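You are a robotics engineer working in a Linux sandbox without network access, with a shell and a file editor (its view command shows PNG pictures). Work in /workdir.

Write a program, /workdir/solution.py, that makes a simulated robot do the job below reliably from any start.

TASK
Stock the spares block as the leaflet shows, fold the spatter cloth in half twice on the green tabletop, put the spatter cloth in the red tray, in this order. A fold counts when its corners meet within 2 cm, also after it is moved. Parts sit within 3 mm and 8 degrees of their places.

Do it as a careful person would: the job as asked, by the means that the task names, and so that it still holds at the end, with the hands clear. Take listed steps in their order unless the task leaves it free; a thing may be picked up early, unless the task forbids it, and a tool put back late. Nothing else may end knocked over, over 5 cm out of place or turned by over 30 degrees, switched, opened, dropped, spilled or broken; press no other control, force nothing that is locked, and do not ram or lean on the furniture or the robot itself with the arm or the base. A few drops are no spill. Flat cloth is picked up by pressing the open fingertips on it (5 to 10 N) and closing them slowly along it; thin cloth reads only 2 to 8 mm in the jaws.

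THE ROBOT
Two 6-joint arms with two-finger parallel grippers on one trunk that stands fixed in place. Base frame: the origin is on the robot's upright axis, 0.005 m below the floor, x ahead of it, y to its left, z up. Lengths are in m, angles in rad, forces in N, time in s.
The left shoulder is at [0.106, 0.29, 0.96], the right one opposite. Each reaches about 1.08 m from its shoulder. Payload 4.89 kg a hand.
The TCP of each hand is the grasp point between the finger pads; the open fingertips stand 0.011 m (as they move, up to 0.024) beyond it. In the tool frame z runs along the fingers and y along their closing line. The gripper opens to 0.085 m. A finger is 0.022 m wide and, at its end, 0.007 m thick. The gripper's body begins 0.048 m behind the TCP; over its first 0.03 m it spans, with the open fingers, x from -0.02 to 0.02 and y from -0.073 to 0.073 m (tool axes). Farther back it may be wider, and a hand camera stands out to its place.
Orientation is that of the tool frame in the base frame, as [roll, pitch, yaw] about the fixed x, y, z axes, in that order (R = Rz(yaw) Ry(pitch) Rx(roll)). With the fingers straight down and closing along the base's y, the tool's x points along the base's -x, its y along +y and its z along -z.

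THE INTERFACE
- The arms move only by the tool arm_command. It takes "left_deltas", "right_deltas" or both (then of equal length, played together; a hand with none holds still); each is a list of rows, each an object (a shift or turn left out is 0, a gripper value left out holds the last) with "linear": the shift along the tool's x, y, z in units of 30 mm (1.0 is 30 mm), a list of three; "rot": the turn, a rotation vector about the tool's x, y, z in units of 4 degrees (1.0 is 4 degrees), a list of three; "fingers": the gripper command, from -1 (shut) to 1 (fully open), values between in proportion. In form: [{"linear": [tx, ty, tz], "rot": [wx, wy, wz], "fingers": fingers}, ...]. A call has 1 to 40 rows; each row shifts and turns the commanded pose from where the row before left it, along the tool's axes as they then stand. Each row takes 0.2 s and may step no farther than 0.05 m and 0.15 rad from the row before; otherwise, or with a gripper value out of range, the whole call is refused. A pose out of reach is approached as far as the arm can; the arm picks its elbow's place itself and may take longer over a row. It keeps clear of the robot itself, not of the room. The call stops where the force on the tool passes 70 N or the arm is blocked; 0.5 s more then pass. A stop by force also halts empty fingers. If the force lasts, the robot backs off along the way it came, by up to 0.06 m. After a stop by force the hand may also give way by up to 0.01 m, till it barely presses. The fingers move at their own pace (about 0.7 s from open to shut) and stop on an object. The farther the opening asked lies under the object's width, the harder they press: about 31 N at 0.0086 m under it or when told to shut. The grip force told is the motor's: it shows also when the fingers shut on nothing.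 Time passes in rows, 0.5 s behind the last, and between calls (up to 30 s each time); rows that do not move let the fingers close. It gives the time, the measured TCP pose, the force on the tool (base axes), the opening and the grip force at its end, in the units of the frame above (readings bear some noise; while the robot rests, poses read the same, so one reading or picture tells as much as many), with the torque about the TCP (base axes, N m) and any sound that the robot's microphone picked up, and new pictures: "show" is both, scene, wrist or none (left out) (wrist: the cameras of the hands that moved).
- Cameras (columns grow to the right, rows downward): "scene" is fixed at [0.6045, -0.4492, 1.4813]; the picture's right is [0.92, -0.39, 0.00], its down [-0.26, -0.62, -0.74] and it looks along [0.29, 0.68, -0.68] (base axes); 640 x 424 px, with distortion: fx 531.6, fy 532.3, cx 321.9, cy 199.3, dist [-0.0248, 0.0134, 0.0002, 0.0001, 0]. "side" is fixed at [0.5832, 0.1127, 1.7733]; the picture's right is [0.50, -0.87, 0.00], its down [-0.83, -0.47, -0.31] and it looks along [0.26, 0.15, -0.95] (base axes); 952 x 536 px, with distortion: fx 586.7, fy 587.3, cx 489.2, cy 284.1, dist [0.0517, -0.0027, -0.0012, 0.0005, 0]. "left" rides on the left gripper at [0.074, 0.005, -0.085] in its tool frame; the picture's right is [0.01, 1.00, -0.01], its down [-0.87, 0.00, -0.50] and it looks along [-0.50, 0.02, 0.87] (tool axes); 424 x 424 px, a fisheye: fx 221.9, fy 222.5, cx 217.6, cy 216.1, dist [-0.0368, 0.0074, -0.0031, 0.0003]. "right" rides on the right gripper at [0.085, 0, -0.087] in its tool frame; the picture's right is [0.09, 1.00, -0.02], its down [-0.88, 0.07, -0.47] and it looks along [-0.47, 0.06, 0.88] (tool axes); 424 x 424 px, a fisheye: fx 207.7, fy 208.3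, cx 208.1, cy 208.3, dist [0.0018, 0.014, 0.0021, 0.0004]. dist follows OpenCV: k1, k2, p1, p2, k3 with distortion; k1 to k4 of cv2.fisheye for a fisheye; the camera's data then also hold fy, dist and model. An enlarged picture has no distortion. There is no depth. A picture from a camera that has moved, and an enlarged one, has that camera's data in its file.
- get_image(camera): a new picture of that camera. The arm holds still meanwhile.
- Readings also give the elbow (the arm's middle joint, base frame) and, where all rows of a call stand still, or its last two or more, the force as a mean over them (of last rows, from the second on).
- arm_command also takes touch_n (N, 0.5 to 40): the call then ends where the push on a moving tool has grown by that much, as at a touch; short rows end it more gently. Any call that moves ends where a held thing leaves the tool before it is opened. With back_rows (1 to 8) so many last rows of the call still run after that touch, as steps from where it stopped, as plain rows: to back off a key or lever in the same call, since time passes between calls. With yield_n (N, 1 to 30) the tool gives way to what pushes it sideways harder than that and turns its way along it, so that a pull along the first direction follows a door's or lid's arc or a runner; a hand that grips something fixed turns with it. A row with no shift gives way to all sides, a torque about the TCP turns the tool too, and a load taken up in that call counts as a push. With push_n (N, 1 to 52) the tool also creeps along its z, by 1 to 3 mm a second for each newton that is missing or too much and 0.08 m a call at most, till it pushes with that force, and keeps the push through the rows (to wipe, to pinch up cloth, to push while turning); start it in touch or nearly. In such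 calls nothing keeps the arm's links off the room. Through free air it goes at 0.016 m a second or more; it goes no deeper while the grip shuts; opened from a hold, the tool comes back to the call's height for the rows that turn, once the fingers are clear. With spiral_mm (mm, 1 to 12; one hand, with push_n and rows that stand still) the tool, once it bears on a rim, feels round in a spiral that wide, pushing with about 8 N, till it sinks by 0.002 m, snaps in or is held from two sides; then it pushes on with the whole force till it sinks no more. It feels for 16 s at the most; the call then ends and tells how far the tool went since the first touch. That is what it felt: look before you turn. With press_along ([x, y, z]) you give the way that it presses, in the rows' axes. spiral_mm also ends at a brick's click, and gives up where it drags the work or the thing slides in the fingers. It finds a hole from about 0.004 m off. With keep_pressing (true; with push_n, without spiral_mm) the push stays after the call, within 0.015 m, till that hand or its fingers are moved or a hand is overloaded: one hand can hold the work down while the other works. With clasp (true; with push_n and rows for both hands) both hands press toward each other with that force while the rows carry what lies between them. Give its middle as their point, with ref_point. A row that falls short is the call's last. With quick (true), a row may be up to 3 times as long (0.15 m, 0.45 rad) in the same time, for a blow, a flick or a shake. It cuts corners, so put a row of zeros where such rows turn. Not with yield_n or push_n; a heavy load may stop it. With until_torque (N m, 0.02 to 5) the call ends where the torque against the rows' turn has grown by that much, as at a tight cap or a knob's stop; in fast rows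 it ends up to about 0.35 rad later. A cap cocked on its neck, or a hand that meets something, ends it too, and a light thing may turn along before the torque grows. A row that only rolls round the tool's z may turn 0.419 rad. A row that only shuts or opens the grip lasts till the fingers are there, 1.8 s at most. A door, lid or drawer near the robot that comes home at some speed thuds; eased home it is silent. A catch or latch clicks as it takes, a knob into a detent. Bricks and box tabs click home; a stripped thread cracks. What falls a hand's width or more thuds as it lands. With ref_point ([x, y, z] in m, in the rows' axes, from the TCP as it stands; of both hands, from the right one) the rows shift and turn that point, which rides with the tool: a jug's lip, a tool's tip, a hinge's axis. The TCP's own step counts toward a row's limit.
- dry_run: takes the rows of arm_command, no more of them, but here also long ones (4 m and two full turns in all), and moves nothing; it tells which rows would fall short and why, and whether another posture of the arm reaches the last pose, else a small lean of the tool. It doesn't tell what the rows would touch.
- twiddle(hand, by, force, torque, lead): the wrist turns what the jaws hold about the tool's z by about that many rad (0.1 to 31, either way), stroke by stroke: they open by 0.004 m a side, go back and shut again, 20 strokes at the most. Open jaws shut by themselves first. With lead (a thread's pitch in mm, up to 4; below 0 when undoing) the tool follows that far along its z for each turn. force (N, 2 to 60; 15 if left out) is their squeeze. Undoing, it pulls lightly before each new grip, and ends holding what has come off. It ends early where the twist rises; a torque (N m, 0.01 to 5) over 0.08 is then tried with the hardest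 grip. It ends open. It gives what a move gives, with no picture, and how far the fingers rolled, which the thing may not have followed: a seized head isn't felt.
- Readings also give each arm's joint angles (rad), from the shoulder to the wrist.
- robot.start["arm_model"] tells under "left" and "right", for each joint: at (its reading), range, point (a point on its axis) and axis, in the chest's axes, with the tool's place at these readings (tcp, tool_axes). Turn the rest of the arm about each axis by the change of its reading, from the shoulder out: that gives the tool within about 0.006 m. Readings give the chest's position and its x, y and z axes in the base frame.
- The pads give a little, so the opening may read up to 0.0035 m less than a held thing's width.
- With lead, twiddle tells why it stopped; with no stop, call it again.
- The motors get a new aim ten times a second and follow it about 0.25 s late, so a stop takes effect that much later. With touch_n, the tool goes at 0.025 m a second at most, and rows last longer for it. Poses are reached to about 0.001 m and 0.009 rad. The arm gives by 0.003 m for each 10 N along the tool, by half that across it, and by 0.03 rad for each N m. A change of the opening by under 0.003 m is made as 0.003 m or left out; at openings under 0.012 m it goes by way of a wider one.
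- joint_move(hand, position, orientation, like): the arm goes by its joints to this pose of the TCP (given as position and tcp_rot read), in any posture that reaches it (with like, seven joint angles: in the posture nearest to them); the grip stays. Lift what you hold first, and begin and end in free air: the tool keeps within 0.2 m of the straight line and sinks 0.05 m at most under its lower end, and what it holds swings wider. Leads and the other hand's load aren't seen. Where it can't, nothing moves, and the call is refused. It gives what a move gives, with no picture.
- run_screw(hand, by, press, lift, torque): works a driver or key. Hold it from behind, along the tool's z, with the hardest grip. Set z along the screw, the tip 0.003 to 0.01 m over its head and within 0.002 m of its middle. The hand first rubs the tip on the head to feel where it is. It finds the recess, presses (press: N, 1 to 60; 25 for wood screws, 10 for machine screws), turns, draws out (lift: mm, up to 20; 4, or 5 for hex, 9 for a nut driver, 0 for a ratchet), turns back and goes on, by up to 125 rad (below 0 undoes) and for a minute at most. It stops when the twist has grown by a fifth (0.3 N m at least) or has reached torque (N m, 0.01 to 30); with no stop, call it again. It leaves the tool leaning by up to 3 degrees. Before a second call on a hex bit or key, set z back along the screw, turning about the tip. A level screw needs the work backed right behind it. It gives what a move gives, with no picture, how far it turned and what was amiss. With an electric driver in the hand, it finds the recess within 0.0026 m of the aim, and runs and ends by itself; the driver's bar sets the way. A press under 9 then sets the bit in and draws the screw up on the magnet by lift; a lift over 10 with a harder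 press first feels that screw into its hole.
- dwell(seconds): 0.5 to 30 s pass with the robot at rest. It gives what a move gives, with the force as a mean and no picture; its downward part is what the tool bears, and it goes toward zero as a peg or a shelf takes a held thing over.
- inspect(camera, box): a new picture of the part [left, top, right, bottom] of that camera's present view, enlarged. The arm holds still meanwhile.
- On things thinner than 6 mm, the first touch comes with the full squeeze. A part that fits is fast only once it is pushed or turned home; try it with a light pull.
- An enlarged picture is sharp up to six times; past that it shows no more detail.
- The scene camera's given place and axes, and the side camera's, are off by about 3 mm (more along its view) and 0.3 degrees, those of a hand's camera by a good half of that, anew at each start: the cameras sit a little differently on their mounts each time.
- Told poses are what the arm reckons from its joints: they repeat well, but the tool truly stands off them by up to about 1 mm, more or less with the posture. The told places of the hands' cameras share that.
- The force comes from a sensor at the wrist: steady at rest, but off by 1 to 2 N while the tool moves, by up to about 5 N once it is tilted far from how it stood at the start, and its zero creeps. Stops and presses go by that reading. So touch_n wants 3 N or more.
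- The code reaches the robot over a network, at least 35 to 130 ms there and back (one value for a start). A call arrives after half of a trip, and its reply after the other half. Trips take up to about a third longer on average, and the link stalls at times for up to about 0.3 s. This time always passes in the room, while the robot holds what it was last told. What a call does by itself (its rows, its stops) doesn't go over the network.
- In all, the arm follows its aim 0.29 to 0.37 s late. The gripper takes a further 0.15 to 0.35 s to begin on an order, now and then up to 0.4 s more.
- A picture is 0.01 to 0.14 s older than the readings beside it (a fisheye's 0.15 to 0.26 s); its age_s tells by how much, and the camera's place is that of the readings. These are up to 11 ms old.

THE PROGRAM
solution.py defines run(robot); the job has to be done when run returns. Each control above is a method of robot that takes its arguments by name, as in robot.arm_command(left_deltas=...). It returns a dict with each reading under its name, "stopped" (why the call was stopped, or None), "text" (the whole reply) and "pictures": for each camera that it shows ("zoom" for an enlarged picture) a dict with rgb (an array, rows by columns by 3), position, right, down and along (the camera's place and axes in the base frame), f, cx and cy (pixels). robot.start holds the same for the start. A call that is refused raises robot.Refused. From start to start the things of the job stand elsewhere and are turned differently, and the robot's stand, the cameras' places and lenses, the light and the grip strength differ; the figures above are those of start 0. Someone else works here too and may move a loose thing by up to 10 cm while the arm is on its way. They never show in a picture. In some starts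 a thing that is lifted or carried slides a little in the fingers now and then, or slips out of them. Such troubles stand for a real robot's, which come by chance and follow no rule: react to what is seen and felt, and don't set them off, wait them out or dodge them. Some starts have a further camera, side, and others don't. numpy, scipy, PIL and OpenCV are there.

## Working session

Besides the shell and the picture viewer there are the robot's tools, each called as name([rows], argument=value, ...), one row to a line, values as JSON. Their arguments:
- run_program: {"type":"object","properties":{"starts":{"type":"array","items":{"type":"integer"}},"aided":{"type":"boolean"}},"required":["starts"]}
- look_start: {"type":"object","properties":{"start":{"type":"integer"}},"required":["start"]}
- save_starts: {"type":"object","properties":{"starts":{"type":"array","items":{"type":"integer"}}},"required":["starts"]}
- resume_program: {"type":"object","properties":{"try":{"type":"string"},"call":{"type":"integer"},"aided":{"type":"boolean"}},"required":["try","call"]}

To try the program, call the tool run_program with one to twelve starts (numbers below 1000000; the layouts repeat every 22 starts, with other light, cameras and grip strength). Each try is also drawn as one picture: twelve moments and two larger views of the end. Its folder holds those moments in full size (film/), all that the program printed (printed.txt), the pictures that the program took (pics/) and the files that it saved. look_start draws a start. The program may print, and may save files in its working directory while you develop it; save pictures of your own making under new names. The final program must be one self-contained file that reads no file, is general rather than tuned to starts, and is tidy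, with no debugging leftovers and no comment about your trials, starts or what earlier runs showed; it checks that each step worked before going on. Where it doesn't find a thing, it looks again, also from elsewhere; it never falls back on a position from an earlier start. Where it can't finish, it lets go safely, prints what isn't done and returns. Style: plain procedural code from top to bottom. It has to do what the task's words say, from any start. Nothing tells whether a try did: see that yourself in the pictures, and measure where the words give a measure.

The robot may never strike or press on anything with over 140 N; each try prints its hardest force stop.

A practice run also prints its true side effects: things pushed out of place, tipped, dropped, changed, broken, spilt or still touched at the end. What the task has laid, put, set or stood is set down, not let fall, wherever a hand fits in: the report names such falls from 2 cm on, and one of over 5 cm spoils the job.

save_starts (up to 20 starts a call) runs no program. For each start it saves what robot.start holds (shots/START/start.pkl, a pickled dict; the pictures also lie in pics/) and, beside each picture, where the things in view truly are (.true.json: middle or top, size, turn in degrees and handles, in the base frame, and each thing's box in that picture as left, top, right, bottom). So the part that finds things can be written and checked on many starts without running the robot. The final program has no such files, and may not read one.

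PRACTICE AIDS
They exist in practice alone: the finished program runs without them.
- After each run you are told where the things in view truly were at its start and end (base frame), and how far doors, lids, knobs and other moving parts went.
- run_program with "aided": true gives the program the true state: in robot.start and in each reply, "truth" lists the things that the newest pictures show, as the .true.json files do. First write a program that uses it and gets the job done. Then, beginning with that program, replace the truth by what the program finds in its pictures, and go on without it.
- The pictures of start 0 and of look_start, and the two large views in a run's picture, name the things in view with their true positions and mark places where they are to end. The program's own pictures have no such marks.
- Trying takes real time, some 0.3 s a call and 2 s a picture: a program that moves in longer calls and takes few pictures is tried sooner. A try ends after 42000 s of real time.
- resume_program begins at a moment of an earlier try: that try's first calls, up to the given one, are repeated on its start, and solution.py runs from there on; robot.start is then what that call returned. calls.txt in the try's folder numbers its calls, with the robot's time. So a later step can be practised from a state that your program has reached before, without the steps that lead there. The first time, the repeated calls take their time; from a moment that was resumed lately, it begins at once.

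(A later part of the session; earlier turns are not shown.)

```bash
cd /workdir && cat src/c_plan.py src/e_survey.py
```

```text
# ---------------------------------------------------------------- planning a grip

# The parts from the foot up: the outline as (height, radius), the radius that they rest on when lying,
# the height at which they are gripped from the side and the lowest that the fingers reach when gripped end on.
NOZZLE = {"name": "gas nozzle", "waist": 0.022, "lowest": 0.024, "rest": 0.0088, "sunk": 0.0, "opening": 0.032,
          "outline": np.array([(0, 0.0088), (0.038, 0.0088), (0.051, 0.0072)])}
TIP = {"name": "contact tip", "waist": 0.02, "lowest": 0.016, "rest": 0.0059, "sunk": 0.0117, "opening": 0.026,
       "outline": np.array([(0, 0.0039), (0.012, 0.0039), (0.0121, 0.0068), (0.0275, 0.0068), (0.0276, 0.003),
                            (0.038, 0.003), (0.0443, 0.002)])}
KINDS = (NOZZLE, TIP)
# The block's proportions. All of these are multiplied by the scale that is measured on the block.
BLOCK_LENGTH, BLOCK_WIDTH, BLOCK_HEIGHT, PEG_TOP, PITCH = 0.166, 0.073, 0.0231, 0.0461, 0.0414
PEG_RADIUS, HOLE_RADIUS, NOZZLE_MOUTH = 0.00365, 0.0042, 0.0058
TRAY_RIM, TRAY_FLOOR = 0.038, 0.004
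LEAST_SUPPORT = 0.4


def fingertip(opening):
    """How far the fingertips stand beyond the TCP."""
    return float(np.interp(opening, [0.015, 0.03, 0.045, 0.06, 0.085], [0.0241, 0.0235, 0.0217, 0.019, 0.011]))


def tip_pose(point, R, opening):
    """The pose with the middle between the fingertips over a point and their lowest edge at its height."""
    return point - fingertip(opening) * R[:, 2] + (0.011 * abs(R[2, 0]) + (opening / 2 + 0.007) * abs(R[2, 1])) * UP, R


def lean(direction, angle):
    """The direction of fingers that point down and, by the angle, the given way."""
    return unit(at_height(direction, 0)) * math.sin(angle) - UP * math.cos(angle)


def hand_boxes(opening):
    """One half of the hand as boxes in the tool frame, from the fingertip to the camera: low and high corners."""
    gap, end = opening / 2, fingertip(opening)
    boxes = np.array([(-0.011, 0.011, gap, gap + 0.009, end - 0.012, end),
                      (-0.011, 0.011, gap, gap + 0.012, end - 0.025, end - 0.012),
                      (-0.011, 0.011, gap, gap + 0.016, end - 0.037, end - 0.025),
                      (-0.014, 0.014, gap, gap + 0.024, end - 0.044, end - 0.037),
                      (-0.0195, 0.0195, gap, gap + 0.036, end - 0.056, end - 0.044),
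                      (-0.0195, 0.0195, 0.008, 0.062, -0.048, end - 0.056),
                      (-0.02, 0.02, -0.07, 0.07, -0.075, -0.048),
                      (-0.042, 0.042, -0.05, 0.05, -0.2, -0.075),
                      (-0.062, 0.0, -0.04, 0.04, -0.135, -0.085),
                      (0.04, 0.11, -0.03, 0.03, -0.12, -0.07)])
    return boxes[:, 0::2], boxes[:, 1::2]


def hand_points(opening):
    """Points on the hand behind its pads, in the tool frame."""
    low, high = (corner[3:] for corner in hand_boxes(opening))
    return np.array([(x, y, z) for a, b in zip(low, high) for x in (a[0], b[0]) for y in (-b[1], b[1])
                     for z in np.linspace(a[2], b[2], 3)])


def along_part(part, height):
    return part["foot"] + part["axis"] * height * S["scale"]


def standing(part):
    return part["axis"][2] > 0.7


def on_table(depth, side, height=0.0):
    """The point so far behind the table's front edge, at a place along it."""
    return S["inward"] * (S["front"] + depth) + S["leftward"] * side + UP * (S["top"] + height)


def depth_behind_edge(points):
    return points @ S["inward"] - S["front"]


def on_block(u, v, height):
    """Points given along the block, across it toward the pegs, and above the table."""
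    x, y, yaw = S["block"]
    offsets = np.multiply.outer(u, heading(yaw)) + np.multiply.outer(v, heading(yaw + math.pi / 2)) + height * UP
    return np.array([x, y, S["top"]]) + S["scale"] * offsets


def seats(kind, height=BLOCK_HEIGHT):
    """The four places of a kind of part."""
    return on_block((np.arange(4) - 1.5) * PITCH, np.full(4, PITCH / 2 if kind is NOZZLE else -PITCH / 2), height)


def seated_part(kind, index):
    return {"kind": kind, "foot": seats(kind, BLOCK_HEIGHT - kind["sunk"])[index], "axis": UP}


def obstacles(near, without=None):
    """Balls (x, y, z, radius) that fill the known things round a point."""
    balls = []
    for part in S["loose"] + list(S["seated"].values()):
        if part is not without:
            heights, radii = part["kind"]["outline"].T
            balls += [(*along_part(part, h), np.interp(h, heights, radii) * S["scale"])
                      for h in np.linspace(0.004, heights[-1] - 0.004, 7)]
    u, v = np.meshgrid(np.linspace(-0.5, 0.5, 24) * BLOCK_LENGTH, np.linspace(-0.5, 0.5, 11) * BLOCK_WIDTH)
    balls += [(*p, 0.0) for p in on_block(u.ravel(), v.ravel(), BLOCK_HEIGHT)]
    balls += [(*p, PEG_RADIUS) for drop in (0.003, 0.011, 0.019) for p in seats(NOZZLE, PEG_TOP - drop)]
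    corners = S["tray"]
    for a, b in zip(corners, np.roll(corners, 1, 0)):
        balls += [(*at_height(p, S["top"] + TRAY_RIM), 0.003) for p in np.linspace(a, b, 28)]
    balls = np.array(balls)
    return balls[np.linalg.norm(balls[:, :2] - near[:2], axis=1) < 0.16]


def clearance(pose, opening, balls):
    """The least distance of the hand from the balls."""
    q = (balls[:, :3] - pose[0]) @ pose[1]
    q[:, 1] = np.abs(q[:, 1])
    low, high = hand_boxes(opening)
    beyond = np.maximum(low - q[:, None], q[:, None] - high)
    distance = np.linalg.norm(np.maximum(beyond, 0), axis=2) + np.minimum(beyond.max(2), 0)
    return (distance.min(1) - balls[:, 3]).min(initial=0.05)


def room_cost(hand, pose, opening):
    """Infinite where the hand or the wrist would meet the table or what adjoins it; grows beyond the table's ends."""
    p, R = pose
    body = np.vstack([p + hand_points(opening) @ R.T, posture(hand, p, R)[2]])
    radius = np.append(np.zeros(len(body) - 3), [0.065] * 3)
    height, sideways = body[:, 2] - radius - S["top"], body @ S["leftward"]
    outside = np.maximum(sideways - S["ends"][1], S["ends"][0] - sideways) + radius
    over_table = body @ S["inward"] + radius > S["front"] - 0.011
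    if np.any((over_table & (height < 0.003)) | ((outside > -0.03) & (height < 0.02))):
        return math.inf
    return 20 * np.max(outside - 0.05, where=height < 0.29, initial=0.0)


def pose_cost(hand, pose, opening, balls):
    """How awkward a pose is: near to things, leaning, wound up, or out over the table's ends."""
    p, R = pose
    if not (reaches(hand, p, R) and reaches(hand, p + 0.09 * UP, R, 0.004)):
        return math.inf
    gap = clearance(pose, opening, balls)
    return (3 * math.exp(-gap / 0.002) + 0.5 * math.exp(-gap / 0.008) + 1.5 * (1 + R[2, 2])
            + 0.06 * abs(posture(hand, p, R)[1]) + room_cost(hand, pose, opening))


def lengthwise(part, closing):
    return abs(part["axis"] @ closing) > 0.7


def end_on(part, R):
    return standing(part) or R[:, 2] @ part["axis"] < -0.8


def opening_for(part, closing):
    kind = part["kind"]
    return kind["outline"][-1, 0] * S["scale"] + 0.012 if lengthwise(part, closing) else kind["opening"]


def grip_pose(part, closing, tilt):
    """The pose that has a part between the ends of the pads, leaning about the closing line."""
    R = tool_frame(turn(closing, tilt) @ -UP, closing)
    kind, axis = part["kind"], part["axis"]
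    length, level = kind["outline"][-1, 0], part["foot"][2] - kind["rest"] * S["scale"]
    end = fingertip(length if lengthwise(part, closing) else 0)
    corners = np.array([R @ [x, 0, end] for x in (-0.011, 0.011)])
    p = along_part(part, length / 2 if lengthwise(part, closing) else kind["waist"]) - (end - 0.007) * R[:, 2]
    if end_on(part, R):
        p += axis * ((along_part(part, kind["lowest"]) - p) @ axis - (corners @ axis).min())
    else:
        p += 0.007 * R[2, 0] * R[:, 0]
    return (p if standing(part) else at_height(p, level + 0.002 - corners[:, 2].min())), R


def in_hand(part, pose):
    """A part's foot and axis in the tool frame."""
    return (part["foot"] - pose[0]) @ pose[1], part["axis"] @ pose[1]


def standing_pose(held, foot, closing):
    """The pose that stands a held part upright with its foot at a point."""
    R = tool_frame(UP, closing) @ tool_frame(held[1], np.array([0.0, 1.0, 0.0])).T
    return foot - R @ held[0], R


def laying_pose(part, pose, laid):
    """The pose that lays a part, gripped where it lay, in another place."""
    swing = tool_frame(UP, laid["axis"]) @ tool_frame(UP, part["axis"]).T
    return laid["foot"] + swing @ (pose[0] - part["foot"]), swing @ pose[1]


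def level_directions(count, first=0.0):
    return [heading(first + angle) for angle in np.arange(count) * 2 * math.pi / count]


def cheapest(options):
    return min((option for option in options if option[0] < math.inf), key=lambda option: option[0], default=None)


def grips(hand, part, tilts):
    """The possible grips (cost, closing line, tilt) of a part, best first."""
    balls = obstacles(part["foot"], part)
    lines = level_directions(24) if standing(part) else level_directions(4, bearing(part["axis"]))
    options = [(pose_cost(hand, grip_pose(part, closing, tilt), opening_for(part, closing), balls)
                + 1.5 * lengthwise(part, closing), closing, tilt)
               for closing in lines for tilt in sorted({*tilts, *(-t for t in tilts)})]
    return sorted((option for option in options if option[0] < math.inf), key=lambda option: option[0])


def best_seating(hand, kind, held, seat):
    """The cost and the closing line of the best way to stand a held part on its seat, or None."""
    balls = obstacles(seat)
    balls = balls[(np.linalg.norm(balls[:, :2] - seat[:2], axis=1) > 0.005) & (balls[:, 2] > seat[2] + 0.001)]
    return cheapest((pose_cost(hand, standing_pose(held, seat, closing), kind["opening"] - 0.005, balls), closing)
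                    for closing in level_directions(24))


def seating_grip(hand, part, seat):
    """The best grip (cost, closing line, tilt) from which a part can be stood on its seat, or None."""
    options, seatings = [], {}
    for cost, closing, tilt in grips(hand, part, (0, 0.2, 0.4, 0.6, 0.75) if standing(part) else (1.2, 1.33, 1.45)):
        pose = grip_pose(part, closing, tilt)
        held = in_hand(part, pose)
        if standing(part) or (end_on(part, pose[1]) and pose[1][:, 2] @ S["inward"] > 0.6):
            if tilt not in seatings:
                seatings[tilt] = best_seating(hand, part["kind"], held, seat)
            if seatings[tilt]:
                options.append((cost + seatings[tilt][0] + (4 if standing(part) else 12) * (1 + held[1][2]), closing, tilt))
    return cheapest(options)


def lying_part(kind, waist, axis, level, shift=0.0):
    centre = at_height(waist, level + kind["rest"] * S["scale"])
    return {"kind": kind, "foot": centre + axis * (shift - kind["waist"]) * S["scale"], "axis": axis}


def free_places(part, seat):
    """Free spots by the table's front edge as (cost, point), best first."""
    places, level = [], seat @ S["leftward"]
    for side in np.arange(max(level - 0.3, S["ends"][0] + 0.05), min(level + 0.3, S["ends"][1] - 0.05), 0.025):
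        for depth in (0.06, 0.03):
            point = on_table(depth, side)
            balls = obstacles(point, part)
            room = min(0.05, (np.linalg.norm(balls[:, :2] - point[:2], axis=1) - balls[:, 3]).min(initial=1),
                       -depth_in(S["cloth"], point))
            if room > 0.022:
                places.append((2.6 - 40 * room - 10 * depth + abs(side - level), point))
    return sorted(places, key=lambda place: place[0])


def staging(hand, part, seat):
    """How to lay a part by the table's edge, top outward, so that it can be gripped end on; failing that, nearer.

    Gives (cost, closing line, tilt, the part as laid) or None.
    """
    firsts = grips(hand, part, (0, 0.25, 0.5, 0.7))[:6]
    everything, options, nearer = S["loose"], [], []
    S["loose"] = [other for other in everything if other is not part]
    for place_cost, point in free_places(part, seat):
        if options and place_cost > cheapest(options)[0] - 1.9:
            break
        balls = obstacles(point)
        for axis in [turn(UP, swing) @ -S["inward"] for swing in (0, 0.3, -0.3)] + [part["axis"]]:
            laid = lying_part(part["kind"], point, axis, S["top"])
            way = cheapest((place_cost + cost + pose_cost(hand, laying_pose(part, grip_pose(part, closing, tilt), laid),
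                                                          opening_for(part, closing), balls), closing, tilt, laid)
                           for cost, closing, tilt in firsts)
            if way and axis is part["axis"]:
                nearer.append((way[0] + 10 * np.linalg.norm((point - S["arm"][hand]["shoulder"])[:2]), *way[1:]))
            elif way and (second := seating_grip(hand, laid, seat)):
                options.append((way[0] + second[0], *way[1:]))
    S["loose"] = everything
    return cheapest(options) or cheapest(nearer)


def next_part(hand, kind):
    """Of the loose parts that are easy to grip, the one nearest to the pegs, where room will get scarce."""
    def urgency(part):
        cost = min([grip[0] for grip in grips(hand, part, (0, 0.3, 0.6))], default=1e6)
        return max(cost, 2.5) + np.linalg.norm(seats(NOZZLE) - part["foot"], axis=1).min()
    return min((part for part in S["loose"] if part["kind"] is kind), key=urgency, default=None)


def route_to(hand, pose, height=0.095):
    """Waypoints up, across and down to a pose, with all of the hand at least so high on the way across."""
    start = S["aim"][hand]
    if np.linalg.norm((pose[0] - start[0])[:2]) < 0.008 and angle_between(start[1], pose[1]) < 0.3:
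        return [(at_height(pose[0], max(pose[0][2], start[0][2] - 0.01)), pose[1]), pose]
    body = np.vstack([hand_points(0.03), [0, 0, fingertip(0) + 0.02]])
    level = S["top"] + height - min((body @ R[2]).min() for _, R in [start] + between(hand, start, pose, 12))
    return [(at_height(p, max(p[2], level)), R) for p, R in (start, pose)] + [pose]


def raised(pose, height):
    return pose[0] + height * UP, pose[1]


# ---------------------------------------------------------------- looking the work over

def require(condition, trouble):
    if not condition:
        raise RuntimeError(trouble)


def nearest_hand(point):
    return min(HANDS, key=lambda hand: np.linalg.norm(point - S["arm"][hand]["shoulder"]))


def view_pose(hand, point, distance, roll=0.0):
    """Fingers toward a point from a distance, leaning no more than the reach asks."""
    outward = point - S["arm"][hand]["shoulder"]
    for tilt in np.arange(0, 1.0, 0.05):
        z = lean(outward, tilt)
        pose = point - distance * z, rolled(hand, point - distance * z, z, roll)
        if reaches(hand, *pose):
            break
    return pose


def rest_pose(hand, azimuth=0.0):
    p = at_height(S["arm"][hand]["shoulder"] + 0.4 * heading(azimuth), S["top"] + 0.38)
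    return p, tool_frame(-UP, heading(azimuth + math.pi / 2))


def go_high(poses):
    """Bring hands up and then across to poses high above the table; a hand without a pose goes to rest."""
    routes = {}
    for hand in HANDS:
        (p, R), goal = S["aim"][hand], poses.get(hand, rest_pose(hand))
        if not arrived(hand, goal, 0.03):
            z = max(p[2], goal[0][2])
            while z > p[2] and not reaches(hand, at_height(p, z), R):
                z -= 0.02
            routes[hand] = [(at_height(p, max(z, p[2])), R), goal]
    if routes:
        move_together(routes)


def locate_tray(pictures):
    sightings = [find_tray(picture, np.array([0.7, 0.0]), 1.0) for picture in pictures]
    S["tray"] = max(sightings, key=lambda sighting: sighting[0])[1]
    return S["tray"] is not None


def find_workplace():
    """Find the red tray, looking round if need be, and from there the table."""
    found = locate_tray(S["cameras"].values())
    for azimuth in (0.0, 0.7, -0.7, None):
        for nearer in (0.18, 0.3) if found else ():
            middle = S["tray"].mean(0)
            hand = nearest_hand(middle)
            spot = middle - nearer * unit(at_height(middle - S["arm"][hand]["shoulder"], 0))
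            go_high({hand: view_pose(hand, spot, 0.36)})
            picture = look(hand)
            S["green"] = {}
            measure_green(picture, middle)
            if find_table(picture) and depth_behind_edge(middle) > 0.05:
                return hand
        require(azimuth is not None, "the red tray on the green tabletop was not found")
        go_high({hand: rest_pose(hand, azimuth) for hand in HANDS})
        S["green"] = {}
        found = locate_tray([look(camera) for camera in S["cameras"]])


def overlook(hand, attempt=0):
    """From high above, note where the table's edge, the tray, the cloth and the block are; whether all were seen."""
    side, roll = ((-0.04, 0.0), (-0.14, 0.6), (0.04, -0.6))[attempt % 3]
    spot = on_table(0.14, S["tray"].mean(0) @ S["leftward"] + side)
    go_high({hand: view_pose(hand, spot, 0.34, roll)})
    picture = look(hand)
    measure_green(picture, spot)
    find_table(picture)
    area, corners = find_tray(picture, S["tray"].mean(0), 0.35)
    if area > 0.02:
        S["tray"] = corners
    cloth = cloth_points(picture, spot, 0.7, 0.003)
    if cloth is not None:
        S["cloth"] = hull(cloth)
    for place in find_block(picture, spot):
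        close = zoom(hand, at_height(place, S["top"] + BLOCK_HEIGHT), 0.12)
        if search_block(close, [place], 0.0 if S["mount"] else 0.06):
            for kind in KINDS:
                for index in range(4):
                    check_seat(close, kind, index)
            return S["cloth"] is not None
    return False


def find_work(hand):
    require(any(overlook(hand, attempt) for attempt in range(3)), "the spares block or the cloth was not found")


def missing(kind):
    return [index for index in range(4) if (kind["name"], index) not in S["seated"]]


def gather_parts(hand):
    """From the high view, search round the block till all loose parts are seen clearly or nothing is left to search."""
    block, outline, found = on_block(0.0, 0.0, 0.0), block_outline(), []
    for depth, side in ((0.14, 0.0), (0.14, -0.19), (0.36, -0.19), (0.36, 0.02), (0.14, -0.42), (0.14, 0.16)):
        centre = on_table(depth, min(block @ S["leftward"], S["ends"][1] - 0.12) + side)
        picture = zoom(hand, centre, 0.17)
        found += [part for part in find_parts(picture, centre, 0.2, S["top"]) if depth_in(outline, part["foot"]) < 0]
        if depth_in(outline, centre) > -0.1:
            found += [part for part in find_parts(picture, block, 0.11, S["top"] + BLOCK_HEIGHT * S["scale"])
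                      if depth_in(outline, along_part(part, 0.022)) > 0]
        S["loose"] = []
        for part in sorted(found, key=lambda part: -part["support"]):
            waist = along_part(part, 0.022)
            if (depth_behind_edge(waist) > -0.005 and waist @ S["leftward"] < S["ends"][1] + 0.12
                    and sum(other["kind"] is part["kind"] for other in S["loose"]) < len(missing(part["kind"]))
                    and all(np.linalg.norm(cross(along_part(other, 0.022) - waist, unit(picture["position"] - waist)))
                            > 0.009 for other in S["loose"])):
                S["loose"].append(part)
        if sum(part["support"] > 0.45 for part in S["loose"]) + len(S["seated"]) == 8:
            break


def touch_table(hand):
    """The table's height as the fingertips feel it at a free place."""
    for _, point in free_places(None, on_block(0.0, 0.0, 0.0)):
        p, R = tip_pose(point, view_pose(hand, point, fingertip(0))[1], 0)
        if pose_cost(hand, (p, R), 0, obstacles(point)) < 1.5 and go(hand, route_to(hand, raised((p, R), 0.016)), opening=0):
            touched = move(hand, [raised((p, R), -0.014)], step=0.002, touch_n=4)["stopped"]
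            error = (S["pose"][hand][0] - p)[2]
            move(hand, [raised((p, R), 0.07)])
            if touched and abs(error) < 0.012:
                return S["top"] + error
    raise RuntimeError("the tabletop could not be felt")


def solve_sightings(sightings, top, doubt):
    """The block's middle, its scale and the errors of the camera's mount that best suit sightings of the block."""
    rows = [np.diag([0, 0, 1 / doubt, 0] + [1 / 0.002] * 3 + [1 / 0.003] * 3)]
    values = [rows[0][2] * top]
    for picture, middle, scale in sightings:
        ray, axes = middle - picture["position"], camera_axes(picture)
        rows.append(np.column_stack([np.eye(3), -ray / scale, -axes, -np.cross(axes.T, ray).T]) / 0.0003)
        values.append(picture["position"] / 0.0003)
    rows, values = np.vstack(rows), np.concatenate(values)
    solution = np.linalg.lstsq(rows, values, rcond=None)[0]
    return solution, np.abs(rows @ solution - values).max()


def sight_block(hand):
    """Sightings (picture, middle, scale) of the block from all round that agree with each other, or None."""
    sightings = []
    for distance, roll in ((0.24, -1.4), (0.13, -1.4), (0.13, 0.0), (0.13, 1.4)):
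        middle = on_block(0.0, 0.0, 0.03)
        move(hand, [view_pose(hand, middle, distance, roll)])
        picture = zoom(hand, middle, 0.1)
        if not (update_block(picture, (0.006, 0.006, 0.02, 0.04), 0.5)
                or search_block(picture, find_block(picture, middle), 0.06)):
            return None
        sightings.append((picture, on_block(0.0, 0.0, 0.0), S["scale"]))
        solution, misfit = solve_sightings(sightings, S["top"], 0.03)
        if misfit > 6:
            return None
        S.update(block=(*solution[:2], S["block"][2]), top=solution[2], scale=solution[3])
    return sightings


def calibrate(hand):
    """Measure the table's height, the block's scale and how the hand's camera sits on its mount."""
    for _ in range(3):
        sightings = sight_block(hand)
        find_work(hand)
        if sightings:
            break
    require(sightings, "the spares block could not be measured")
    S["mount"][hand] = np.split(solve_sightings(sightings, S["top"], 0.03)[0][4:], 2)
    gather_parts(hand)
    top = touch_table(hand)
    solution = solve_sightings(sightings, top, 0.0005)[0]
    S["mount"][hand] = np.split(solution[4:], 2)
    for part in S["loose"]:
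        part["foot"] = part["foot"] + (top - S["top"]) * UP
    S.update(top=top, scale=solution[3])


def survey(hand, attempt):
    """Look the work over anew; gives the hand that is nearest to the block."""
    if not overlook(hand, attempt):
        find_work(hand)
    if hand != nearest_hand(on_block(0.0, 0.0, 0.0)):
        hand = nearest_hand(on_block(0.0, 0.0, 0.0))
        find_work(hand)
    if hand in S["mount"]:
        gather_parts(hand)
    else:
        calibrate(hand)
    return hand
```

```bash
cd /workdir && cat src/d_see.py; cat src/dev.py src/dev2.py src/xf.py src/xc.py src/x18.py src/x19.py; cat tmp/r10.py; cat sum
```

```text
# ---------------------------------------------------------------- reading pictures

# The tones of a green tabletop, until they are measured for a camera.
USUAL_GREEN = np.array([-0.15, -0.15, 4.7])


def grid(centre, reach, pitch):
    """The points of a level square, rows along x and columns along y."""
    steps = np.arange(-round(reach / pitch), round(reach / pitch) + 1) * pitch
    return np.asarray(centre) + np.dstack([*np.meshgrid(steps, steps, indexing="ij"), np.zeros((len(steps),) * 2)])


def sample(picture, image, points):
    """The values of an image that belongs to a picture, at a two-dimensional array of points."""
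    pixels = np.clip(project(picture, points), -5, 5000).astype(np.float32)
    return cv2.remap(image, pixels[..., 0], pixels[..., 1], cv2.INTER_LINEAR)


def cover(mask, picture, points, value):
    """Paint what a convex thing covers in a picture."""
    points = points[(points - picture["position"]) @ picture["along"] > 0.01]
    if len(points) > 2:
        cv2.fillConvexPoly(mask, cv2.convexHull(np.int32(np.clip(project(picture, points), -3e4, 3e4))), value)


def unhidden(picture):
    """One where a picture is not covered by fingers, else zero."""
    mask = np.ones(picture["rgb"].shape[:2], np.float32)
    for (p, R), width in picture["hands"].values():
        for low, high in list(zip(*hand_boxes(width)))[:7]:
            corners = np.array(np.meshgrid(*zip(low - 0.002, high + 0.002))).reshape(3, -1).T
            for side in (1, -1):
                cover(mask, picture, p + corners * [1, side, 1] @ R.T, 0)
    return mask


def tones(rgb, blur=0.8):
    """Red against green, blue against green and lightness, as logarithms."""
    r, g, b = np.moveaxis(np.log(cv2.GaussianBlur(np.float32(rgb), (0, 0), blur) + 6), -1, 0)
    return np.dstack([r - g, b - g, (r + g + b) / 3])


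def top_view(picture, points, blur=0.8):
    """Red, blue and lightness against the green tabletop at the points of a grid, and where they are seen."""
    against = tones(sample(picture, picture["rgb"], points), blur) - S["green"].get(picture["camera"], USUAL_GREEN)
    seen = ndimage.binary_erosion(sample(picture, unhidden(picture), points) > 0.99, iterations=2, border_value=1)
    return (*np.moveaxis(against, -1, 0), seen)


def ramp(value, low, high):
    return np.float32(np.clip((value - low) / (high - low), 0, 1))


def patches(mask, opening=1):
    """The connected parts of a mask without its thin bits, largest first."""
    labels, count = ndimage.label(ndimage.binary_opening(mask, iterations=opening))
    sizes = np.bincount(labels.ravel(), minlength=count + 1)[1:]
    return [labels == index + 1 for index in np.argsort(-sizes)[:6]]


def rectangle(points):
    """The corners of the least rectangle round level points."""
    corners = cv2.boxPoints(cv2.minAreaRect(np.float32(points[:, :2] * 1000))) / 1000
    return np.column_stack([corners, np.full(4, points[0, 2])])


def depth_in(outline, point):
    """How far a point lies inside a level polygon; negative outside."""
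    return cv2.pointPolygonTest(np.float32(outline[:, :2]), (float(point[0]), float(point[1])), True)


def edge_map(picture, blur):
    """The structure tensor of the colour gradient, scaled so that any clear edge has a strength near one."""
    image = cv2.GaussianBlur(tones(picture["rgb"], 0.3) * np.float32([1, 1, 0.35]), (0, 0), blur)
    gx, gy = (cv2.Sobel(image, cv2.CV_32F, *order) / 8 for order in ((1, 0), (0, 1)))
    tensor = np.dstack([(gx * gx).sum(2), (gx * gy).sum(2), (gy * gy).sum(2)])
    strength = np.sqrt(tensor[..., 0] + tensor[..., 2])
    ceiling = cv2.dilate(strength, np.ones((2 * math.ceil(1.5 * blur) + 1,) * 2)) + 3 * np.median(strength) + 0.01 / blur
    return tensor * (unhidden(picture) / ceiling ** 2)[..., None]


def edge_support(picture, edges, points, tangents):
    """For contour points (candidates by points), how well the picture has an edge along each."""
    xx, xy, yy = np.moveaxis(sample(picture, edges, points), -1, 0)
    tx, ty = np.moveaxis(project(picture, points + 0.0005 * tangents) - project(picture, points), -1, 0)
    length = tx * tx + ty * ty + 1e-9
    crosswise = np.abs(xx * ty * ty - 2 * xy * tx * ty + yy * tx * tx) / length
    return np.sqrt(crosswise) - 0.5 * np.sqrt(np.abs(xx + yy - crosswise))


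def fit_contour(picture, contour, pivot, spread, share):
    """Shift (x, y), turn and scale a contour about a pivot onto a picture's edges: that change and its support.

    The support drops where less than the given share of the contour is in view.
    """
    points, tangents, weights = contour
    shown = weights * sample(picture, unhidden(picture), points[None])[0]
    weights = shown / max(shown.sum(), share * weights.sum())
    pixel = 0.001 / np.linalg.norm(np.diff(project(picture, [pivot, pivot + 0.001 * picture["right"]]), axis=0))
    draws = np.random.default_rng(0).standard_normal((14, 260, 4))
    best, shape, maps = np.zeros(4), np.diag(np.square(spread)), {}
    for draw in draws:
        changes = best + np.vstack([draw, np.zeros(4)]) @ np.linalg.cholesky(shape + 1e-14 * np.eye(4)).T
        blur = float(np.clip(round(math.sqrt(shape[0, 0] + shape[1, 1]) / pixel / 2.5), 1, 5))
        if blur not in maps:
            maps[blur] = edge_map(picture, blur)
        turns = Rotation.from_rotvec(np.outer(changes[:, 2], UP)).as_matrix().transpose(0, 2, 1)
        moved = pivot + (points - pivot) @ turns * (1 + changes[:, 3, None, None])
        moved[..., :2] += changes[:, None, :2]
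        support = edge_support(picture, maps[blur], moved, tangents @ turns) @ weights
        elite = changes[np.argsort(-support)[:12]]
        best, shape = elite[0], 0.7 * np.cov(elite.T) + 0.1 * shape
    return best, support.max()


def circle(centre, axis, radius, count=20):
    """Points of a circle, their tangents and their outward directions."""
    a = unit(cross(axis, UP if abs(axis[2]) < 0.9 else heading(0)))
    angles = np.arange(count) * 2 * math.pi / count
    outward = np.outer(np.cos(angles), a) + np.outer(np.sin(angles), cross(axis, a))
    return centre + radius * S["scale"] * outward, np.cross(axis, outward), outward


def line(a, b, count):
    return np.linspace(a, b, 2 * count + 1)[1::2], np.tile(unit(b - a), (count, 1))


def joined(pieces):
    """One contour (points, tangents, weights) from pieces (points, tangents, weight)."""
    return (np.vstack([piece[0] for piece in pieces]), np.vstack([piece[1] for piece in pieces]),
            np.concatenate([np.full(len(piece[0]), float(piece[2])) for piece in pieces]))


def hexagon_pieces(part, toward):
    """The edges that show of a contact tip's hexagon."""
    (low, radius), (high, _) = TIP["outline"][2:4]
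    low, high = along_part(part, low), along_part(part, high)
    corners = circle(np.zeros(3), part["axis"], radius, 6)[0]
    shown = (corners + np.roll(corners, 1, 0)) @ toward > 0
    pieces = [(*line(low + corner, high + corner, 7), 1) for corner in corners[shown | np.roll(shown, -1)]]
    for end, facing in ((low, -toward @ part["axis"]), (high, toward @ part["axis"])):
        pieces += [(*line(end + corners[k - 1], end + corners[k], 3), 1) for k in range(6) if shown[k] or facing > 0.3]
    return pieces


def part_contour(part, eye):
    """The edges of a part that show from a viewpoint: its flanks, shoulders and ends."""
    outline, axis = part["kind"]["outline"], part["axis"]
    toward = unit(eye - along_part(part, outline[-1, 0] / 2))
    side, facing = unit(cross(axis, toward)) * S["scale"], toward @ axis
    closed = np.vstack([(0, 0), outline, (outline[-1, 0], 0)])
    steps, pieces = list(zip(closed, closed[1:])), []
    if part["kind"] is TIP:
        steps, pieces = steps[:0 if standing(part) else 2] + steps[5:], hexagon_pieces(part, toward)
    for (h0, r0), (h1, r1) in steps:
        a, b = along_part(part, h0), along_part(part, h1)
        if h1 - h0 > 0.001:
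            count = round((h1 - h0) * math.sqrt(1 - facing ** 2) / 0.002)
            pieces += [(*line(a + sign * r0 * side, b + sign * r1 * side, count), 1) for sign in (1, -1)]
        else:
            points, tangents, outward = circle(a, axis, max(r0, r1))
            shown = (outward @ toward > 0.1 * math.sqrt(1 - facing ** 2)) | (np.sign(r0 - r1) * facing > 0.4)
            pieces.append((points[shown], tangents[shown], 150 * max(r0, r1)))
    if part["kind"] is NOZZLE and facing > 0.5:
        pieces.append((*circle(along_part(part, outline[-1, 0]), axis, NOZZLE_MOUTH)[:2], 2))
    return joined(pieces)


def block_contour():
    """The edges of the block: its top face, the empty holes and the bare pegs, or the nozzles on them."""
    corners = block_outline()
    pieces = [(*line(a, b, round(np.linalg.norm(b - a) / 0.006)), 1) for a, b in zip(corners, np.roll(corners, 1, 0))]
    for index, (hole, peg) in enumerate(zip(seats(TIP), seats(NOZZLE, PEG_TOP))):
        if (TIP["name"], index) not in S["seated"]:
            pieces.append((*circle(hole, UP, HOLE_RADIUS, 14)[:2], 2.5))
        if (NOZZLE["name"], index) not in S["seated"]:
            pieces.append((*circle(peg, UP, PEG_RADIUS, 10)[:2], 1))
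    return joined(pieces)


def block_outline(height=BLOCK_HEIGHT):
    return on_block(np.array([-1, 1, 1, -1]) * BLOCK_LENGTH / 2, np.array([-1, -1, 1, 1]) * BLOCK_WIDTH / 2, height)


# ---------------------------------------------------------------- finding the block and the parts

def refit_block(picture, spread, pivot=None):
    """The block's place and scale that suit a picture best, near the present ones, and their support."""
    middle = on_block(0.0, 0.0, 0.0)
    pivot = middle if pivot is None else at_height(pivot, middle[2])
    change, support = fit_contour(picture, block_contour(), pivot, spread, 0.25)
    middle = pivot + turn(UP, change[2]) @ (middle - pivot)
    return (*(middle[:2] + change[:2]), S["block"][2] + change[2]), S["scale"] * (1 + change[3]), support


def best_matches(image, shapes, band):
    """For each pixel, how well the best of the shapes covers bright pixels with dark ones round it, and which."""
    scores = []
    for shape in shapes:
        rim = ndimage.binary_dilation(shape, iterations=band) & ~ndimage.binary_dilation(shape)
        scores.append(cv2.filter2D(image, -1, np.float32(shape / shape.sum() - rim / rim.sum())))
    return np.max(scores, 0), np.argmax(scores, 0)


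def find_block(picture, centre):
    """Search a wide picture for the grey block; gives up to three places (x, y, yaw), each good for either way round."""
    points = grid(at_height(centre, S["top"] + BLOCK_HEIGHT), 0.45, 0.003)
    red, blue, light, seen = top_view(picture, points)
    grey = ramp(np.minimum(red, blue + 0.04), 0.03, 0.1) * ramp(red - blue, 0.3, 0.2) * ramp(light, 0.3, 0.1)
    grey *= seen & (points @ S["inward"] > S["front"] + 0.004)
    offsets, angles = grid(np.zeros(3), 0.11, 0.003), np.arange(36) * math.pi / 36
    score, which = best_matches(grey, [(abs(offsets @ heading(angle)) < BLOCK_LENGTH * S["scale"] / 2)
                                       & (abs(offsets @ heading(angle + math.pi / 2)) < BLOCK_WIDTH * S["scale"] / 2)
                                       for angle in angles], 5)
    return [(*points[at][:2], angles[which[at]]) for at in peaks(score, 20, 0.3)[:3]]


def peaks(score, apart, least):
    found = np.argwhere((score == ndimage.maximum_filter(score, 2 * apart + 1)) & (score > least))
    return sorted(map(tuple, found), key=lambda at: -score[at])


def refit_part(picture, part, spread=0.002):
    """A part as it suits a picture best near its present place, with its support."""
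    pivot = along_part(part, part["kind"]["waist"])
    twist = 0.3 * (part["kind"] is TIP) if standing(part) else 0.1
    change, support = fit_contour(picture, part_contour(part, picture["position"]), pivot, (spread, spread, twist, 0), 0.85)
    swing = turn(UP, change[2])
    return dict(part, foot=pivot + [*change[:2], 0] + swing @ (part["foot"] - pivot), axis=swing @ part["axis"],
                support=support)


def standing_candidates(picture, centre, reach, level):
    """Upright nozzles, by the copper ring round their dark mouths."""
    height = NOZZLE["outline"][-1, 0] * S["scale"]
    points = grid(at_height(centre, level + height), reach, 0.0008)
    red, blue, light, seen = top_view(picture, points, 0.6)

    def round_about(image, radius):
        return np.array([np.roll(image, np.rint(-radius * S["scale"] / 0.0008 * way[:2]).astype(int), (0, 1))
                         for way in level_directions(12)])

    step = np.sort(round_about(light, NOZZLE_MOUTH + 0.0008) - round_about(light, NOZZLE_MOUTH - 0.0016), 0)[1]
    score = step * seen * (np.sort(round_about(red - blue, NOZZLE_MOUTH + 0.0008), 0)[4] > 0.15)
    return [{"kind": NOZZLE, "foot": points[at] - height * UP, "axis": UP} for at in peaks(score, 8, 0.1)[:10]]


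def lying_candidates(picture, centre, reach, level, kind):
    """Lying parts of a kind, by their outlines in the colours of copper and brass."""
    points = grid(at_height(centre, level + kind["rest"] * S["scale"]), reach, 0.001)
    red, blue, light, seen = top_view(picture, points)
    rgb = sample(picture, picture["rgb"], points)
    rgb = rgb[tuple(ndimage.distance_transform_edt(~seen, return_distances=False, return_indices=True))]
    unlike = np.linalg.norm((tones(rgb) - tones(cv2.medianBlur(rgb, 61))) * [1, 1, 0.5], axis=2)
    metal = ramp(unlike, 0.12, 0.3) * np.maximum(ramp(red - blue, 0.2, 0.4), ramp(light, 0.4, 0.6)) * seen
    offsets, ways = grid(np.zeros(3), 0.038, 0.001) / S["scale"], level_directions(32)
    shapes = [abs(offsets @ cross(UP, way)) < np.interp(offsets @ way + kind["waist"], *kind["outline"].T, 0, 0)
              for way in ways]
    score, which = best_matches(np.float32(metal), shapes, 5)
    return [lying_part(kind, points[at], sign * ways[which[at]], level, shift * (kind["outline"][-1, 0] - 2 * kind["waist"]))
            for at in peaks(score, 8, 0.45 if kind is TIP else 0.55)[:8] for sign, shift in ((1, 0), (-1, -1))]


def part_shade(picture, part):
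    """The pixels that a part covers."""
    mask = np.zeros(picture["rgb"].shape[:2], np.uint8)
    cover(mask, picture, np.vstack([circle(along_part(part, h), part["axis"], r)[0] for h, r in part["kind"]["outline"]]), 1)
    return mask > 0


def find_parts(picture, centre, reach, level):
    """The loose parts that stand or lie at a level round a point, each with the support that its edges have."""
    taken = np.zeros(picture["rgb"].shape[:2], np.uint8)
    for a, b in zip(S["tray"], np.roll(S["tray"], 1, 0)):
        cover(taken, picture, np.array([at_height(end + 0.004 * way, S["top"] + height) for end in (a, b)
                                        for way in level_directions(6) for height in (0, TRAY_RIM)]), 1)
    for part in S["seated"].values():
        taken |= part_shade(picture, part)
    candidates = (standing_candidates(picture, centre, reach, level)
                  + [part for kind in KINDS for part in lying_candidates(picture, centre, reach, level, kind)])
< truncated lines 283-339 >
... + height), reach, 0.003)
        red, blue, light, seen = top_view(picture, points)
        mask = mask & seen & (red > 0.72) & (red + blue > 0.4) & (light > -1.6)
    for patch in patches(mask, 2):
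        corners = rectangle(points[patch])
        sides, area = np.linalg.norm(corners[1:3] - corners[:2], axis=1), patch.sum() * 0.003 ** 2
        if sides.max() < 0.3 and area > 0.008:
            return area, corners
    return 0.0, None


def measure_green(picture, centre):
    """Note the tones of the tabletop round a point as this camera gives them, unless they are known."""
    if picture["camera"] not in S["green"]:
        *tone, seen = top_view(picture, grid(at_height(centre, S["top"]), 0.26, 0.004))
        tone = np.dstack(tone)[seen]
        tone = tone[tone[:, 2] > np.percentile(tone[:, 2], 60) - 0.6]
        cast = tone[:, :2].max(1)
        S["green"][picture["camera"]] = USUAL_GREEN + np.median(tone[cast <= np.percentile(cast, 30)], 0)


def find_table(picture):
    """Note the green tabletop's front edge and how far it goes to either side."""
    points = grid(at_height(S["tray"].mean(0), S["top"]), 0.8, 0.004)
    red, blue, light, seen = top_view(picture, points, 1.0)
    for green in patches(seen & (abs(red) < 0.085) & (abs(blue) < 0.13) & (light > -0.55), 2)[:1]:
        rim = points[green & ~ndimage.binary_erosion(green) & ndimage.binary_erosion(seen, iterations=3)]
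        depths = rim @ np.array([heading(bearing(S["tray"].mean(0)) + a) for a in np.arange(-1, 1, 0.005)]).T
        on_edge = depths < depths.min(0, initial=9) + 0.008
        edge = rim[on_edge[:, on_edge.sum(0).argmax()]]
        if len(edge) > 50:
            along = cv2.fitLine(np.float32(edge[:, :2] * 1000), cv2.DIST_HUBER, 0, 0.01, 0.001)[:2, 0]
            inward = cross(at_height(along, 0), UP)
            S["inward"] = inward * np.sign(inward @ edge[0])
            S["leftward"] = cross(UP, S["inward"])
            S["front"] = np.median(edge @ S["inward"])
            right, left = np.percentile(rim @ S["leftward"], (1, 97))
            S["ends"] = (min(right, S.get("ends", [right])[0]), left)
            return True
    return False


def refit_edge(picture, side):
    """Measure the table's front edge finely about a place along it, from a camera that is over the table."""
    points, tangents = line(on_table(0, side - 0.24), on_table(0, side + 0.24), 120)
    bare = [depth_in(S["cloth"], point) < -0.02 for point in points]
    shifts = np.arange(-0.012, 0.012, 0.0003)
    points = points + shifts[:, None, None] * S["inward"]
    support = edge_support(picture, edge_map(picture, 1.0), points, tangents) @ bare / max(sum(bare), 40)
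    if depth_behind_edge(picture["position"]) > 0 and support.max() > 0.3:
        S["front"] += shifts[support.argmax()]


def cloth_points(picture, centre, reach, pitch=0.002):
    """The points of the table's level round a place that the cloth covers in a picture, or None."""
    points = grid(at_height(centre, S["top"] + 0.003), reach, pitch)
    measure_green(picture, centre)
    red, blue, light, seen = top_view(picture, points)
    mask = seen & (red - blue > 0.42) & (red > 0.17) & (red + blue < 0.5) & (light > -1.3)
    mask &= (points @ S["leftward"] < S["ends"][1] - 0.03) & (depth_behind_edge(points) > -0.08)
    margin = round(0.009 / pitch)
    for patch in patches(mask, margin)[:1]:
        if patch.sum() * pitch ** 2 > 0.002:
            return points[ndimage.binary_dilation(patch, iterations=margin, mask=mask)]
    return None


def cloth_shape(points, ahead):
    """The rectangle round the cloth, taken along its side nearest to a direction, and the cloth's corners in it."""
    box = rectangle(points)
    sides = box - np.roll(box, 1, 0)
    ahead = max(map(unit, sides), key=lambda side: side @ ahead)
    left = cross(UP, ahead)
    length, width, outline = abs(sides @ ahead).max(), abs(sides @ left).max(), hull(points)
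    return {"centre": at_height(box.mean(0), S["top"]), "ahead": ahead, "length": length, "width": width,
            "fill": cv2.contourArea(np.float32(outline[:, :2])) / (length * width), "outline": outline}


def near_edge(points, ahead):
    """The middle of the cloth's edge that faces the robot, the direction from it into the cloth, and its length."""
    a, b = (points[np.argmax(points @ (sign * cross(UP, ahead) - ahead))] for sign in (1, -1))
    return at_height((a + b) / 2, S["top"]), cross(unit(a - b), UP), np.linalg.norm(a - b)


def clutter(picture, centre):
    """The points round a place on the table that things other than the cloth cover."""
    points = grid(at_height(centre, S["top"]), 0.36, 0.004)
    red, blue, light, seen = top_view(picture, points)
    other = seen & ((blue > 0.15) | (red > 0.7)) & (depth_behind_edge(points) > 0.01)
    return np.vstack([points[ndimage.binary_opening(other, iterations=2)], obstacles(on_block(0.0, 0.0, 0.0))[:, :3]])


def hull(points):
    return points[cv2.convexHull(np.float32(points[:, :2]), returnPoints=False)[:, 0]]

np.set_printoptions(precision=4, suppress=True, linewidth=200)
_log = []
def P(*a):
    if not _log: _log.append(open("log.txt", "w"))
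    print(*a, file=_log[0], flush=True)
def things(r, name):
    T = r.get("truth", [])
    T = T["things"] if isinstance(T, dict) else T
    return [t for t in T if t["name"] == name]
def corners_true(cam="scene", radius=0.22, tag="", dz=0.04):
    c = S["cc"]
    view = present_view(cam)
    px = project(view, [c + [0, 0, dz] + radius * d for d in (view["right"], -view["right"], view["down"] * .7, -view["down"] * .7)])
    h, w = view["rgb"].shape[:2]
    lo = np.clip(px.min(0), 0, [w - 20, h - 20]); hi = np.clip(px.max(0), lo + 20, [w, h])
    r = S["robot"].inspect(camera=cam, box=[int(v) for v in (*lo, *hi)])
    t = things(r, "spatter cloth")[0]
    P(tag, str(t["own_corners"]).replace("0.", "."), t["top_z"], t["lies_open"], "| outline", str([c[:2] for c in t["corners"]]).replace("0.", ".")); S["outline"] = np.array(t["corners"])
    return np.array(t["own_corners"])
def true_part(t):
    kind = NOZZLE if t["name"] == "gas nozzle" else TIP
    tl = math.radians(t["tilt"])
    axis = heading(math.radians(t["yaw"] + (90 if kind is NOZZLE else -90))) * math.sin(tl) + UP * math.cos(tl)
    return {"kind": kind, "axis": axis, "foot": np.array(t["centre"]) - axis * kind["outline"][-1, 0] * S["scale"] / 2}
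def true_world(T):
    g = lambda n: [t for t in T if t["name"] == n]
    t = g("green tabletop")[0]
    n = heading(math.radians(t["yaw"] + 90)); e = cross(UP, n)
    S.update(top=t["top"][2], inward=n, leftward=e, front=n @ t["top"] - 0.35, ends=(e @ t["top"] - 0.862, e @ t["top"] + 0.862))
    b = g("spares block")[0]
    S.update(scale=b["size"][0] / 0.165, block=(*b["centre"][:2], math.radians(b["yaw"])), seated={})
    t = g("red tray")[0]; u = heading(math.radians(t["yaw"])) * t["size"][0] / 2; v = cross(UP, u)
    S["tray"] = np.array([t["top"] + u * i + v * j for i, j in ((-1, -1), (1, -1), (1, 1), (-1, 1))])
    S["cloth"] = np.array(g("spatter cloth")[0]["corners"])
    seen = {}
    for t in g("gas nozzle") + g("contact tip"): seen[tuple(t["centre"])] = true_part(t)
    S["loose"] = list(seen.values())

import pickle, sys
REC = []
class Spy:
    def __init__(self, robot): self.r = robot; self.start = robot.start; self.Refused = robot.Refused; self.n = 0
    def __getattr__(self, name):
        def call(**k):
            r = getattr(self.r, name)(**k); self.n += 1
            S["last"] = r
            if "time_s" in r: S["t"] = r["time_s"]
            note(r)
            f = sys._getframe(1); tags = []
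            while f and f.f_code.co_name != "run": tags.append(f.f_code.co_name); f = f.f_back
            if r.get("stopped") and "as much as was asked" not in r["stopped"] and "it sank" not in r["stopped"]: P("  STOP", self.n, tags[1:5], r["stopped"][:110])
            with open("texts.txt", "a") as tf: print("#", self.n, name, tags[:5], {a: (len(b) if "deltas" in a else b) for a, b in k.items()}, "\n" + r.get("text", ""), file=tf)
            if "sound" in r.get("text", ""): P("  SOUND", self.n, tags[:4], [l for l in r["text"].splitlines() if "sound" in l])
            for cam, p in r.get("pictures", {}).items():
                rec = dict(n=self.n, tags=tags, tag=S.get("tag"), cam=k.get("camera", cam), pic={a: b for a, b in p.items() if a != "rgb"}, png=cv2.imencode(".png", np.ascontiguousarray(p["rgb"]))[1].tobytes(), truth=r.get("truth"),
                           S={a: b for a, b in S.items() if a not in ("robot", "cameras", "last", "views")})
                with open("rec.pkl", "ab") as f: pickle.dump(rec, f)
            return r
        return call
def last_truth():
    T = S["last"].get("truth", [])
    return T["things"] if isinstance(T, dict) else T

def short(v):
    if isinstance(v, dict): return (f"{v['kind']['name'][0]}{'S' if standing(v) else 'L'}{(v['foot'] * 1000).round().astype(int).tolist()}s{v.get('support', 0):.2f}" if "foot" in v else f"{rel(v['centre'])}@{rdeg(v['ahead'])} {v['length'] * 1000:.0f}x{v['width'] * 1000:.0f} f{v['fill']:.2f}" if "fill" in v else v.get("name", "{}")[:3])
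    if isinstance(v, np.ndarray): return str(v.round(4).tolist()) if v.size <= 4 else "A"
    if isinstance(v, (tuple, list)): return "(" + ",".join(short(x) for x in v[:8]) + ")"
    if isinstance(v, float): return f"{v:.4f}"
    return str(v)
def trace(*names, only_bad=False, after=None):
    for name in names:
        def wrap(f, name=name):
            def g(*a, **k):
                r = f(*a, **k)
                if not only_bad or r is None or r is False or r is np.False_:
                    P(S["robot"].n, round(S.get("t", 0)), name, short(a)[:90], "->", short(r)[:60], after() if after else "")
                return r
            return g
        globals()[name] = wrap(globals()[name])
def world():
    T = last_truth(); o = f"top {S['top']:.4f} sc {S['scale']:.3f} blk {short(S['block'])} front {S['front']:.3f}@{math.degrees(bearing(S['inward'])):.1f} ends {short(S['ends'])} seated {len(S['seated'])} loose {short(S['loose'])}"
    for t in T:
        if t["name"] == "green tabletop": o += f" TRUE top {t['top'][2]} front {heading(math.radians(t['yaw'] + 90)) @ t['top'] - 0.35:.3f}@{t['yaw'] + 90}"
    return o

def cloth_truth():
    t = [t for t in last_truth() if t["name"] == "spatter cloth"]
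    if not t or "own_corners" not in t[0]: return ""
    C = np.array(t[0]["own_corners"]); C = np.c_[depth_behind_edge(C), C @ S["leftward"], C[:, 2] - S["top"]]
    return "TRUE " + str((C * 1000).round().astype(int).tolist()).replace(" ", "") + f" top {(t[0]['top_z'] - S['top']) * 1000:.0f} open {t[0]['lies_open']}"
def rel(p): return [round(depth_behind_edge(p) * 1000), round(p @ S["leftward"] * 1000)]
def rdeg(d): return round(math.degrees(math.atan2(d @ S["leftward"], d @ S["inward"])), 1)

def gaps():
    t = [t for t in last_truth() if t["name"] == "spatter cloth"]
    if not t or "own_corners" not in t[0]: return ""
    C = np.array(t[0]["own_corners"]); D = np.linalg.norm(C[:, None] - C, axis=2) * 1000
    return f" GAP {D[0, 3]:.0f} {D[1, 2]:.0f} max {D.max():.0f}"
def st(): return cloth_truth() + gaps() + f" w {S['width']['left'] * 1000:.1f} {S['width']['right'] * 1000:.1f} g {S['grip']['left']:.0f} {S['grip']['right']:.0f}"
_le = seen_edge
def seen_edge(e, way, hands):
    r = _le(e, way, hands); P("  seen_edge", rel(e[0]), rel(r[0]), rdeg(r[1]), short(e[2]), cloth_truth()); return r
PEEK = [0]
def peek(hold):
    c = np.mean([S["pose"][h][0] for h in hold], 0)
    zoom("scene", c * [1, 1, 0.5] + [0, 0, S["top"] / 2] + 0.03 * S["inward"], 0.2); P("  peek", S["robot"].n, st())
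_cc = carry_cloth
def carry_cloth(hold, edge, path, **k):
    was = holding_cloth(hold) and "opening" not in k
    r = _cc(hold, edge, path, **k)
    err = max(np.linalg.norm(S["pose"][h][0] - clamp_pose(h, hold, edge, *path[-1])[0]) for h in hold)
    if err > 0.003: P("  SHORT", S["robot"].n, round(err * 1000), short(path[-1]))
    if was and not r: P("  LOST")
    if was and (PEEK[0] or not r): peek(hold)
    return r
_co = clamp_overhang
def clamp_overhang(asides, middle):
    r = _co(asides, middle); P(S["robot"].n, "clamp", rel(middle), "->", r and (short(list(r[0].values())[0]), short(r[1])), st()); return r
trace("see_cloth", after=lambda: cloth_truth() + gaps())
trace("slide_cloth", "see_tray", "shape_as_expected", only_bad=True)
def start(robot):
    begin(Spy(robot))
    S["robot"].get_image(camera="scene"); true_world(last_truth()); S["loose"] = []
    S["seated"] = {(k["name"], i): seated_part(k, i) for k in KINDS for i in range(4)}
    return nearest_hand(S["tray"].mean(0))

trace("seat_part", "overlook", "sight_block", "look_at_part", "take", "set_down", "hover_over_seat", "insert", "go", "update_block", "staging", only_bad=True)
trace("survey", after=lambda: world()[:200])
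_run = run
def run(robot): PEEK[0] = 1; _run(Spy(robot))

def run(robot):
    PEEK[0] = 1
    try: fold_and_stow(start(robot))
    except RuntimeError as e: print("FAILED", e)
    let_go()

def run(robot):
    PEEK[0] = 1
    hand = start(robot); S["open"] = -S["inward"]; S["flat"] = 0.292
    fold_second(hand, see_cloth(hand)); see_cloth(hand)

def run(robot):
    begin(Spy(robot)); T = []
    for cam in ("scene", "left", "right"):
        S["robot"].get_image(camera=cam); T += last_truth()
    true_world(T); go_high({}); hand = nearest_hand(S["tray"].mean(0)); out = []
    base = S["arm"][hand]["shoulder"] @ S["leftward"]
    for side in (-0.05, 0.03, 0.11, 0.19):
        for swing in (-0.45, -0.2, 0, 0.35):
            for height in (-0.025, 0.06):
                hold = {hand: (0, -OUTWARD[hand] * swing)}; rim = (on_table(0, side + 0.1 * (hand == "left")), S["inward"], 0)
                poses = [clamp_pose(hand, hold, rim, a, height, 1.0) for a in np.arange(0.08, -0.2, -0.01)]
                pre = between(hand, S["aim"][hand], poses[0], 10)
                r = robot.dry_run(**{hand + "_deltas": rows_through(S["aim"][hand], pre + poses, [])})
                out.append((hand, side, swing, height, pre + poses, r["text"], {k: v for k, v in r.items() if k not in ("text", "pictures", "truth")}))
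    pickle.dump((out, {k: S[k] for k in ("arm", "inward", "leftward", "front", "top")}), open("dry.pkl", "wb"))
exec(open('/workdir/tmp/env.py').read())
out,s=pickle.load(open(sys.argv[1]+'/dry.pkl','rb')); S.update(s)
print(out[7][5][:700]); print(str(out[7][6])[:200]); print(out[24][5][:400])
#!/bin/bash
# sum NNN : short logs of a batch + top views of the cloth in tmp/m.png
cd /workdir; for d in runs/$1_*; do echo == $d; grep -v "peek\|survey (.*seated [08]\|seen_edge\| go (\|hover_over" $d/log.txt | sed 's/TRUE \[\[.*\]\] top/top/; s/see_cloth (\w*) -> //; s/ open [0-9.]*//' | cut -c1-${W:-140}; cat $d/printed.txt; done; cd tmp; SK=${SK:-2} R=0.16 python r4.py ../runs/$1_*; date
```

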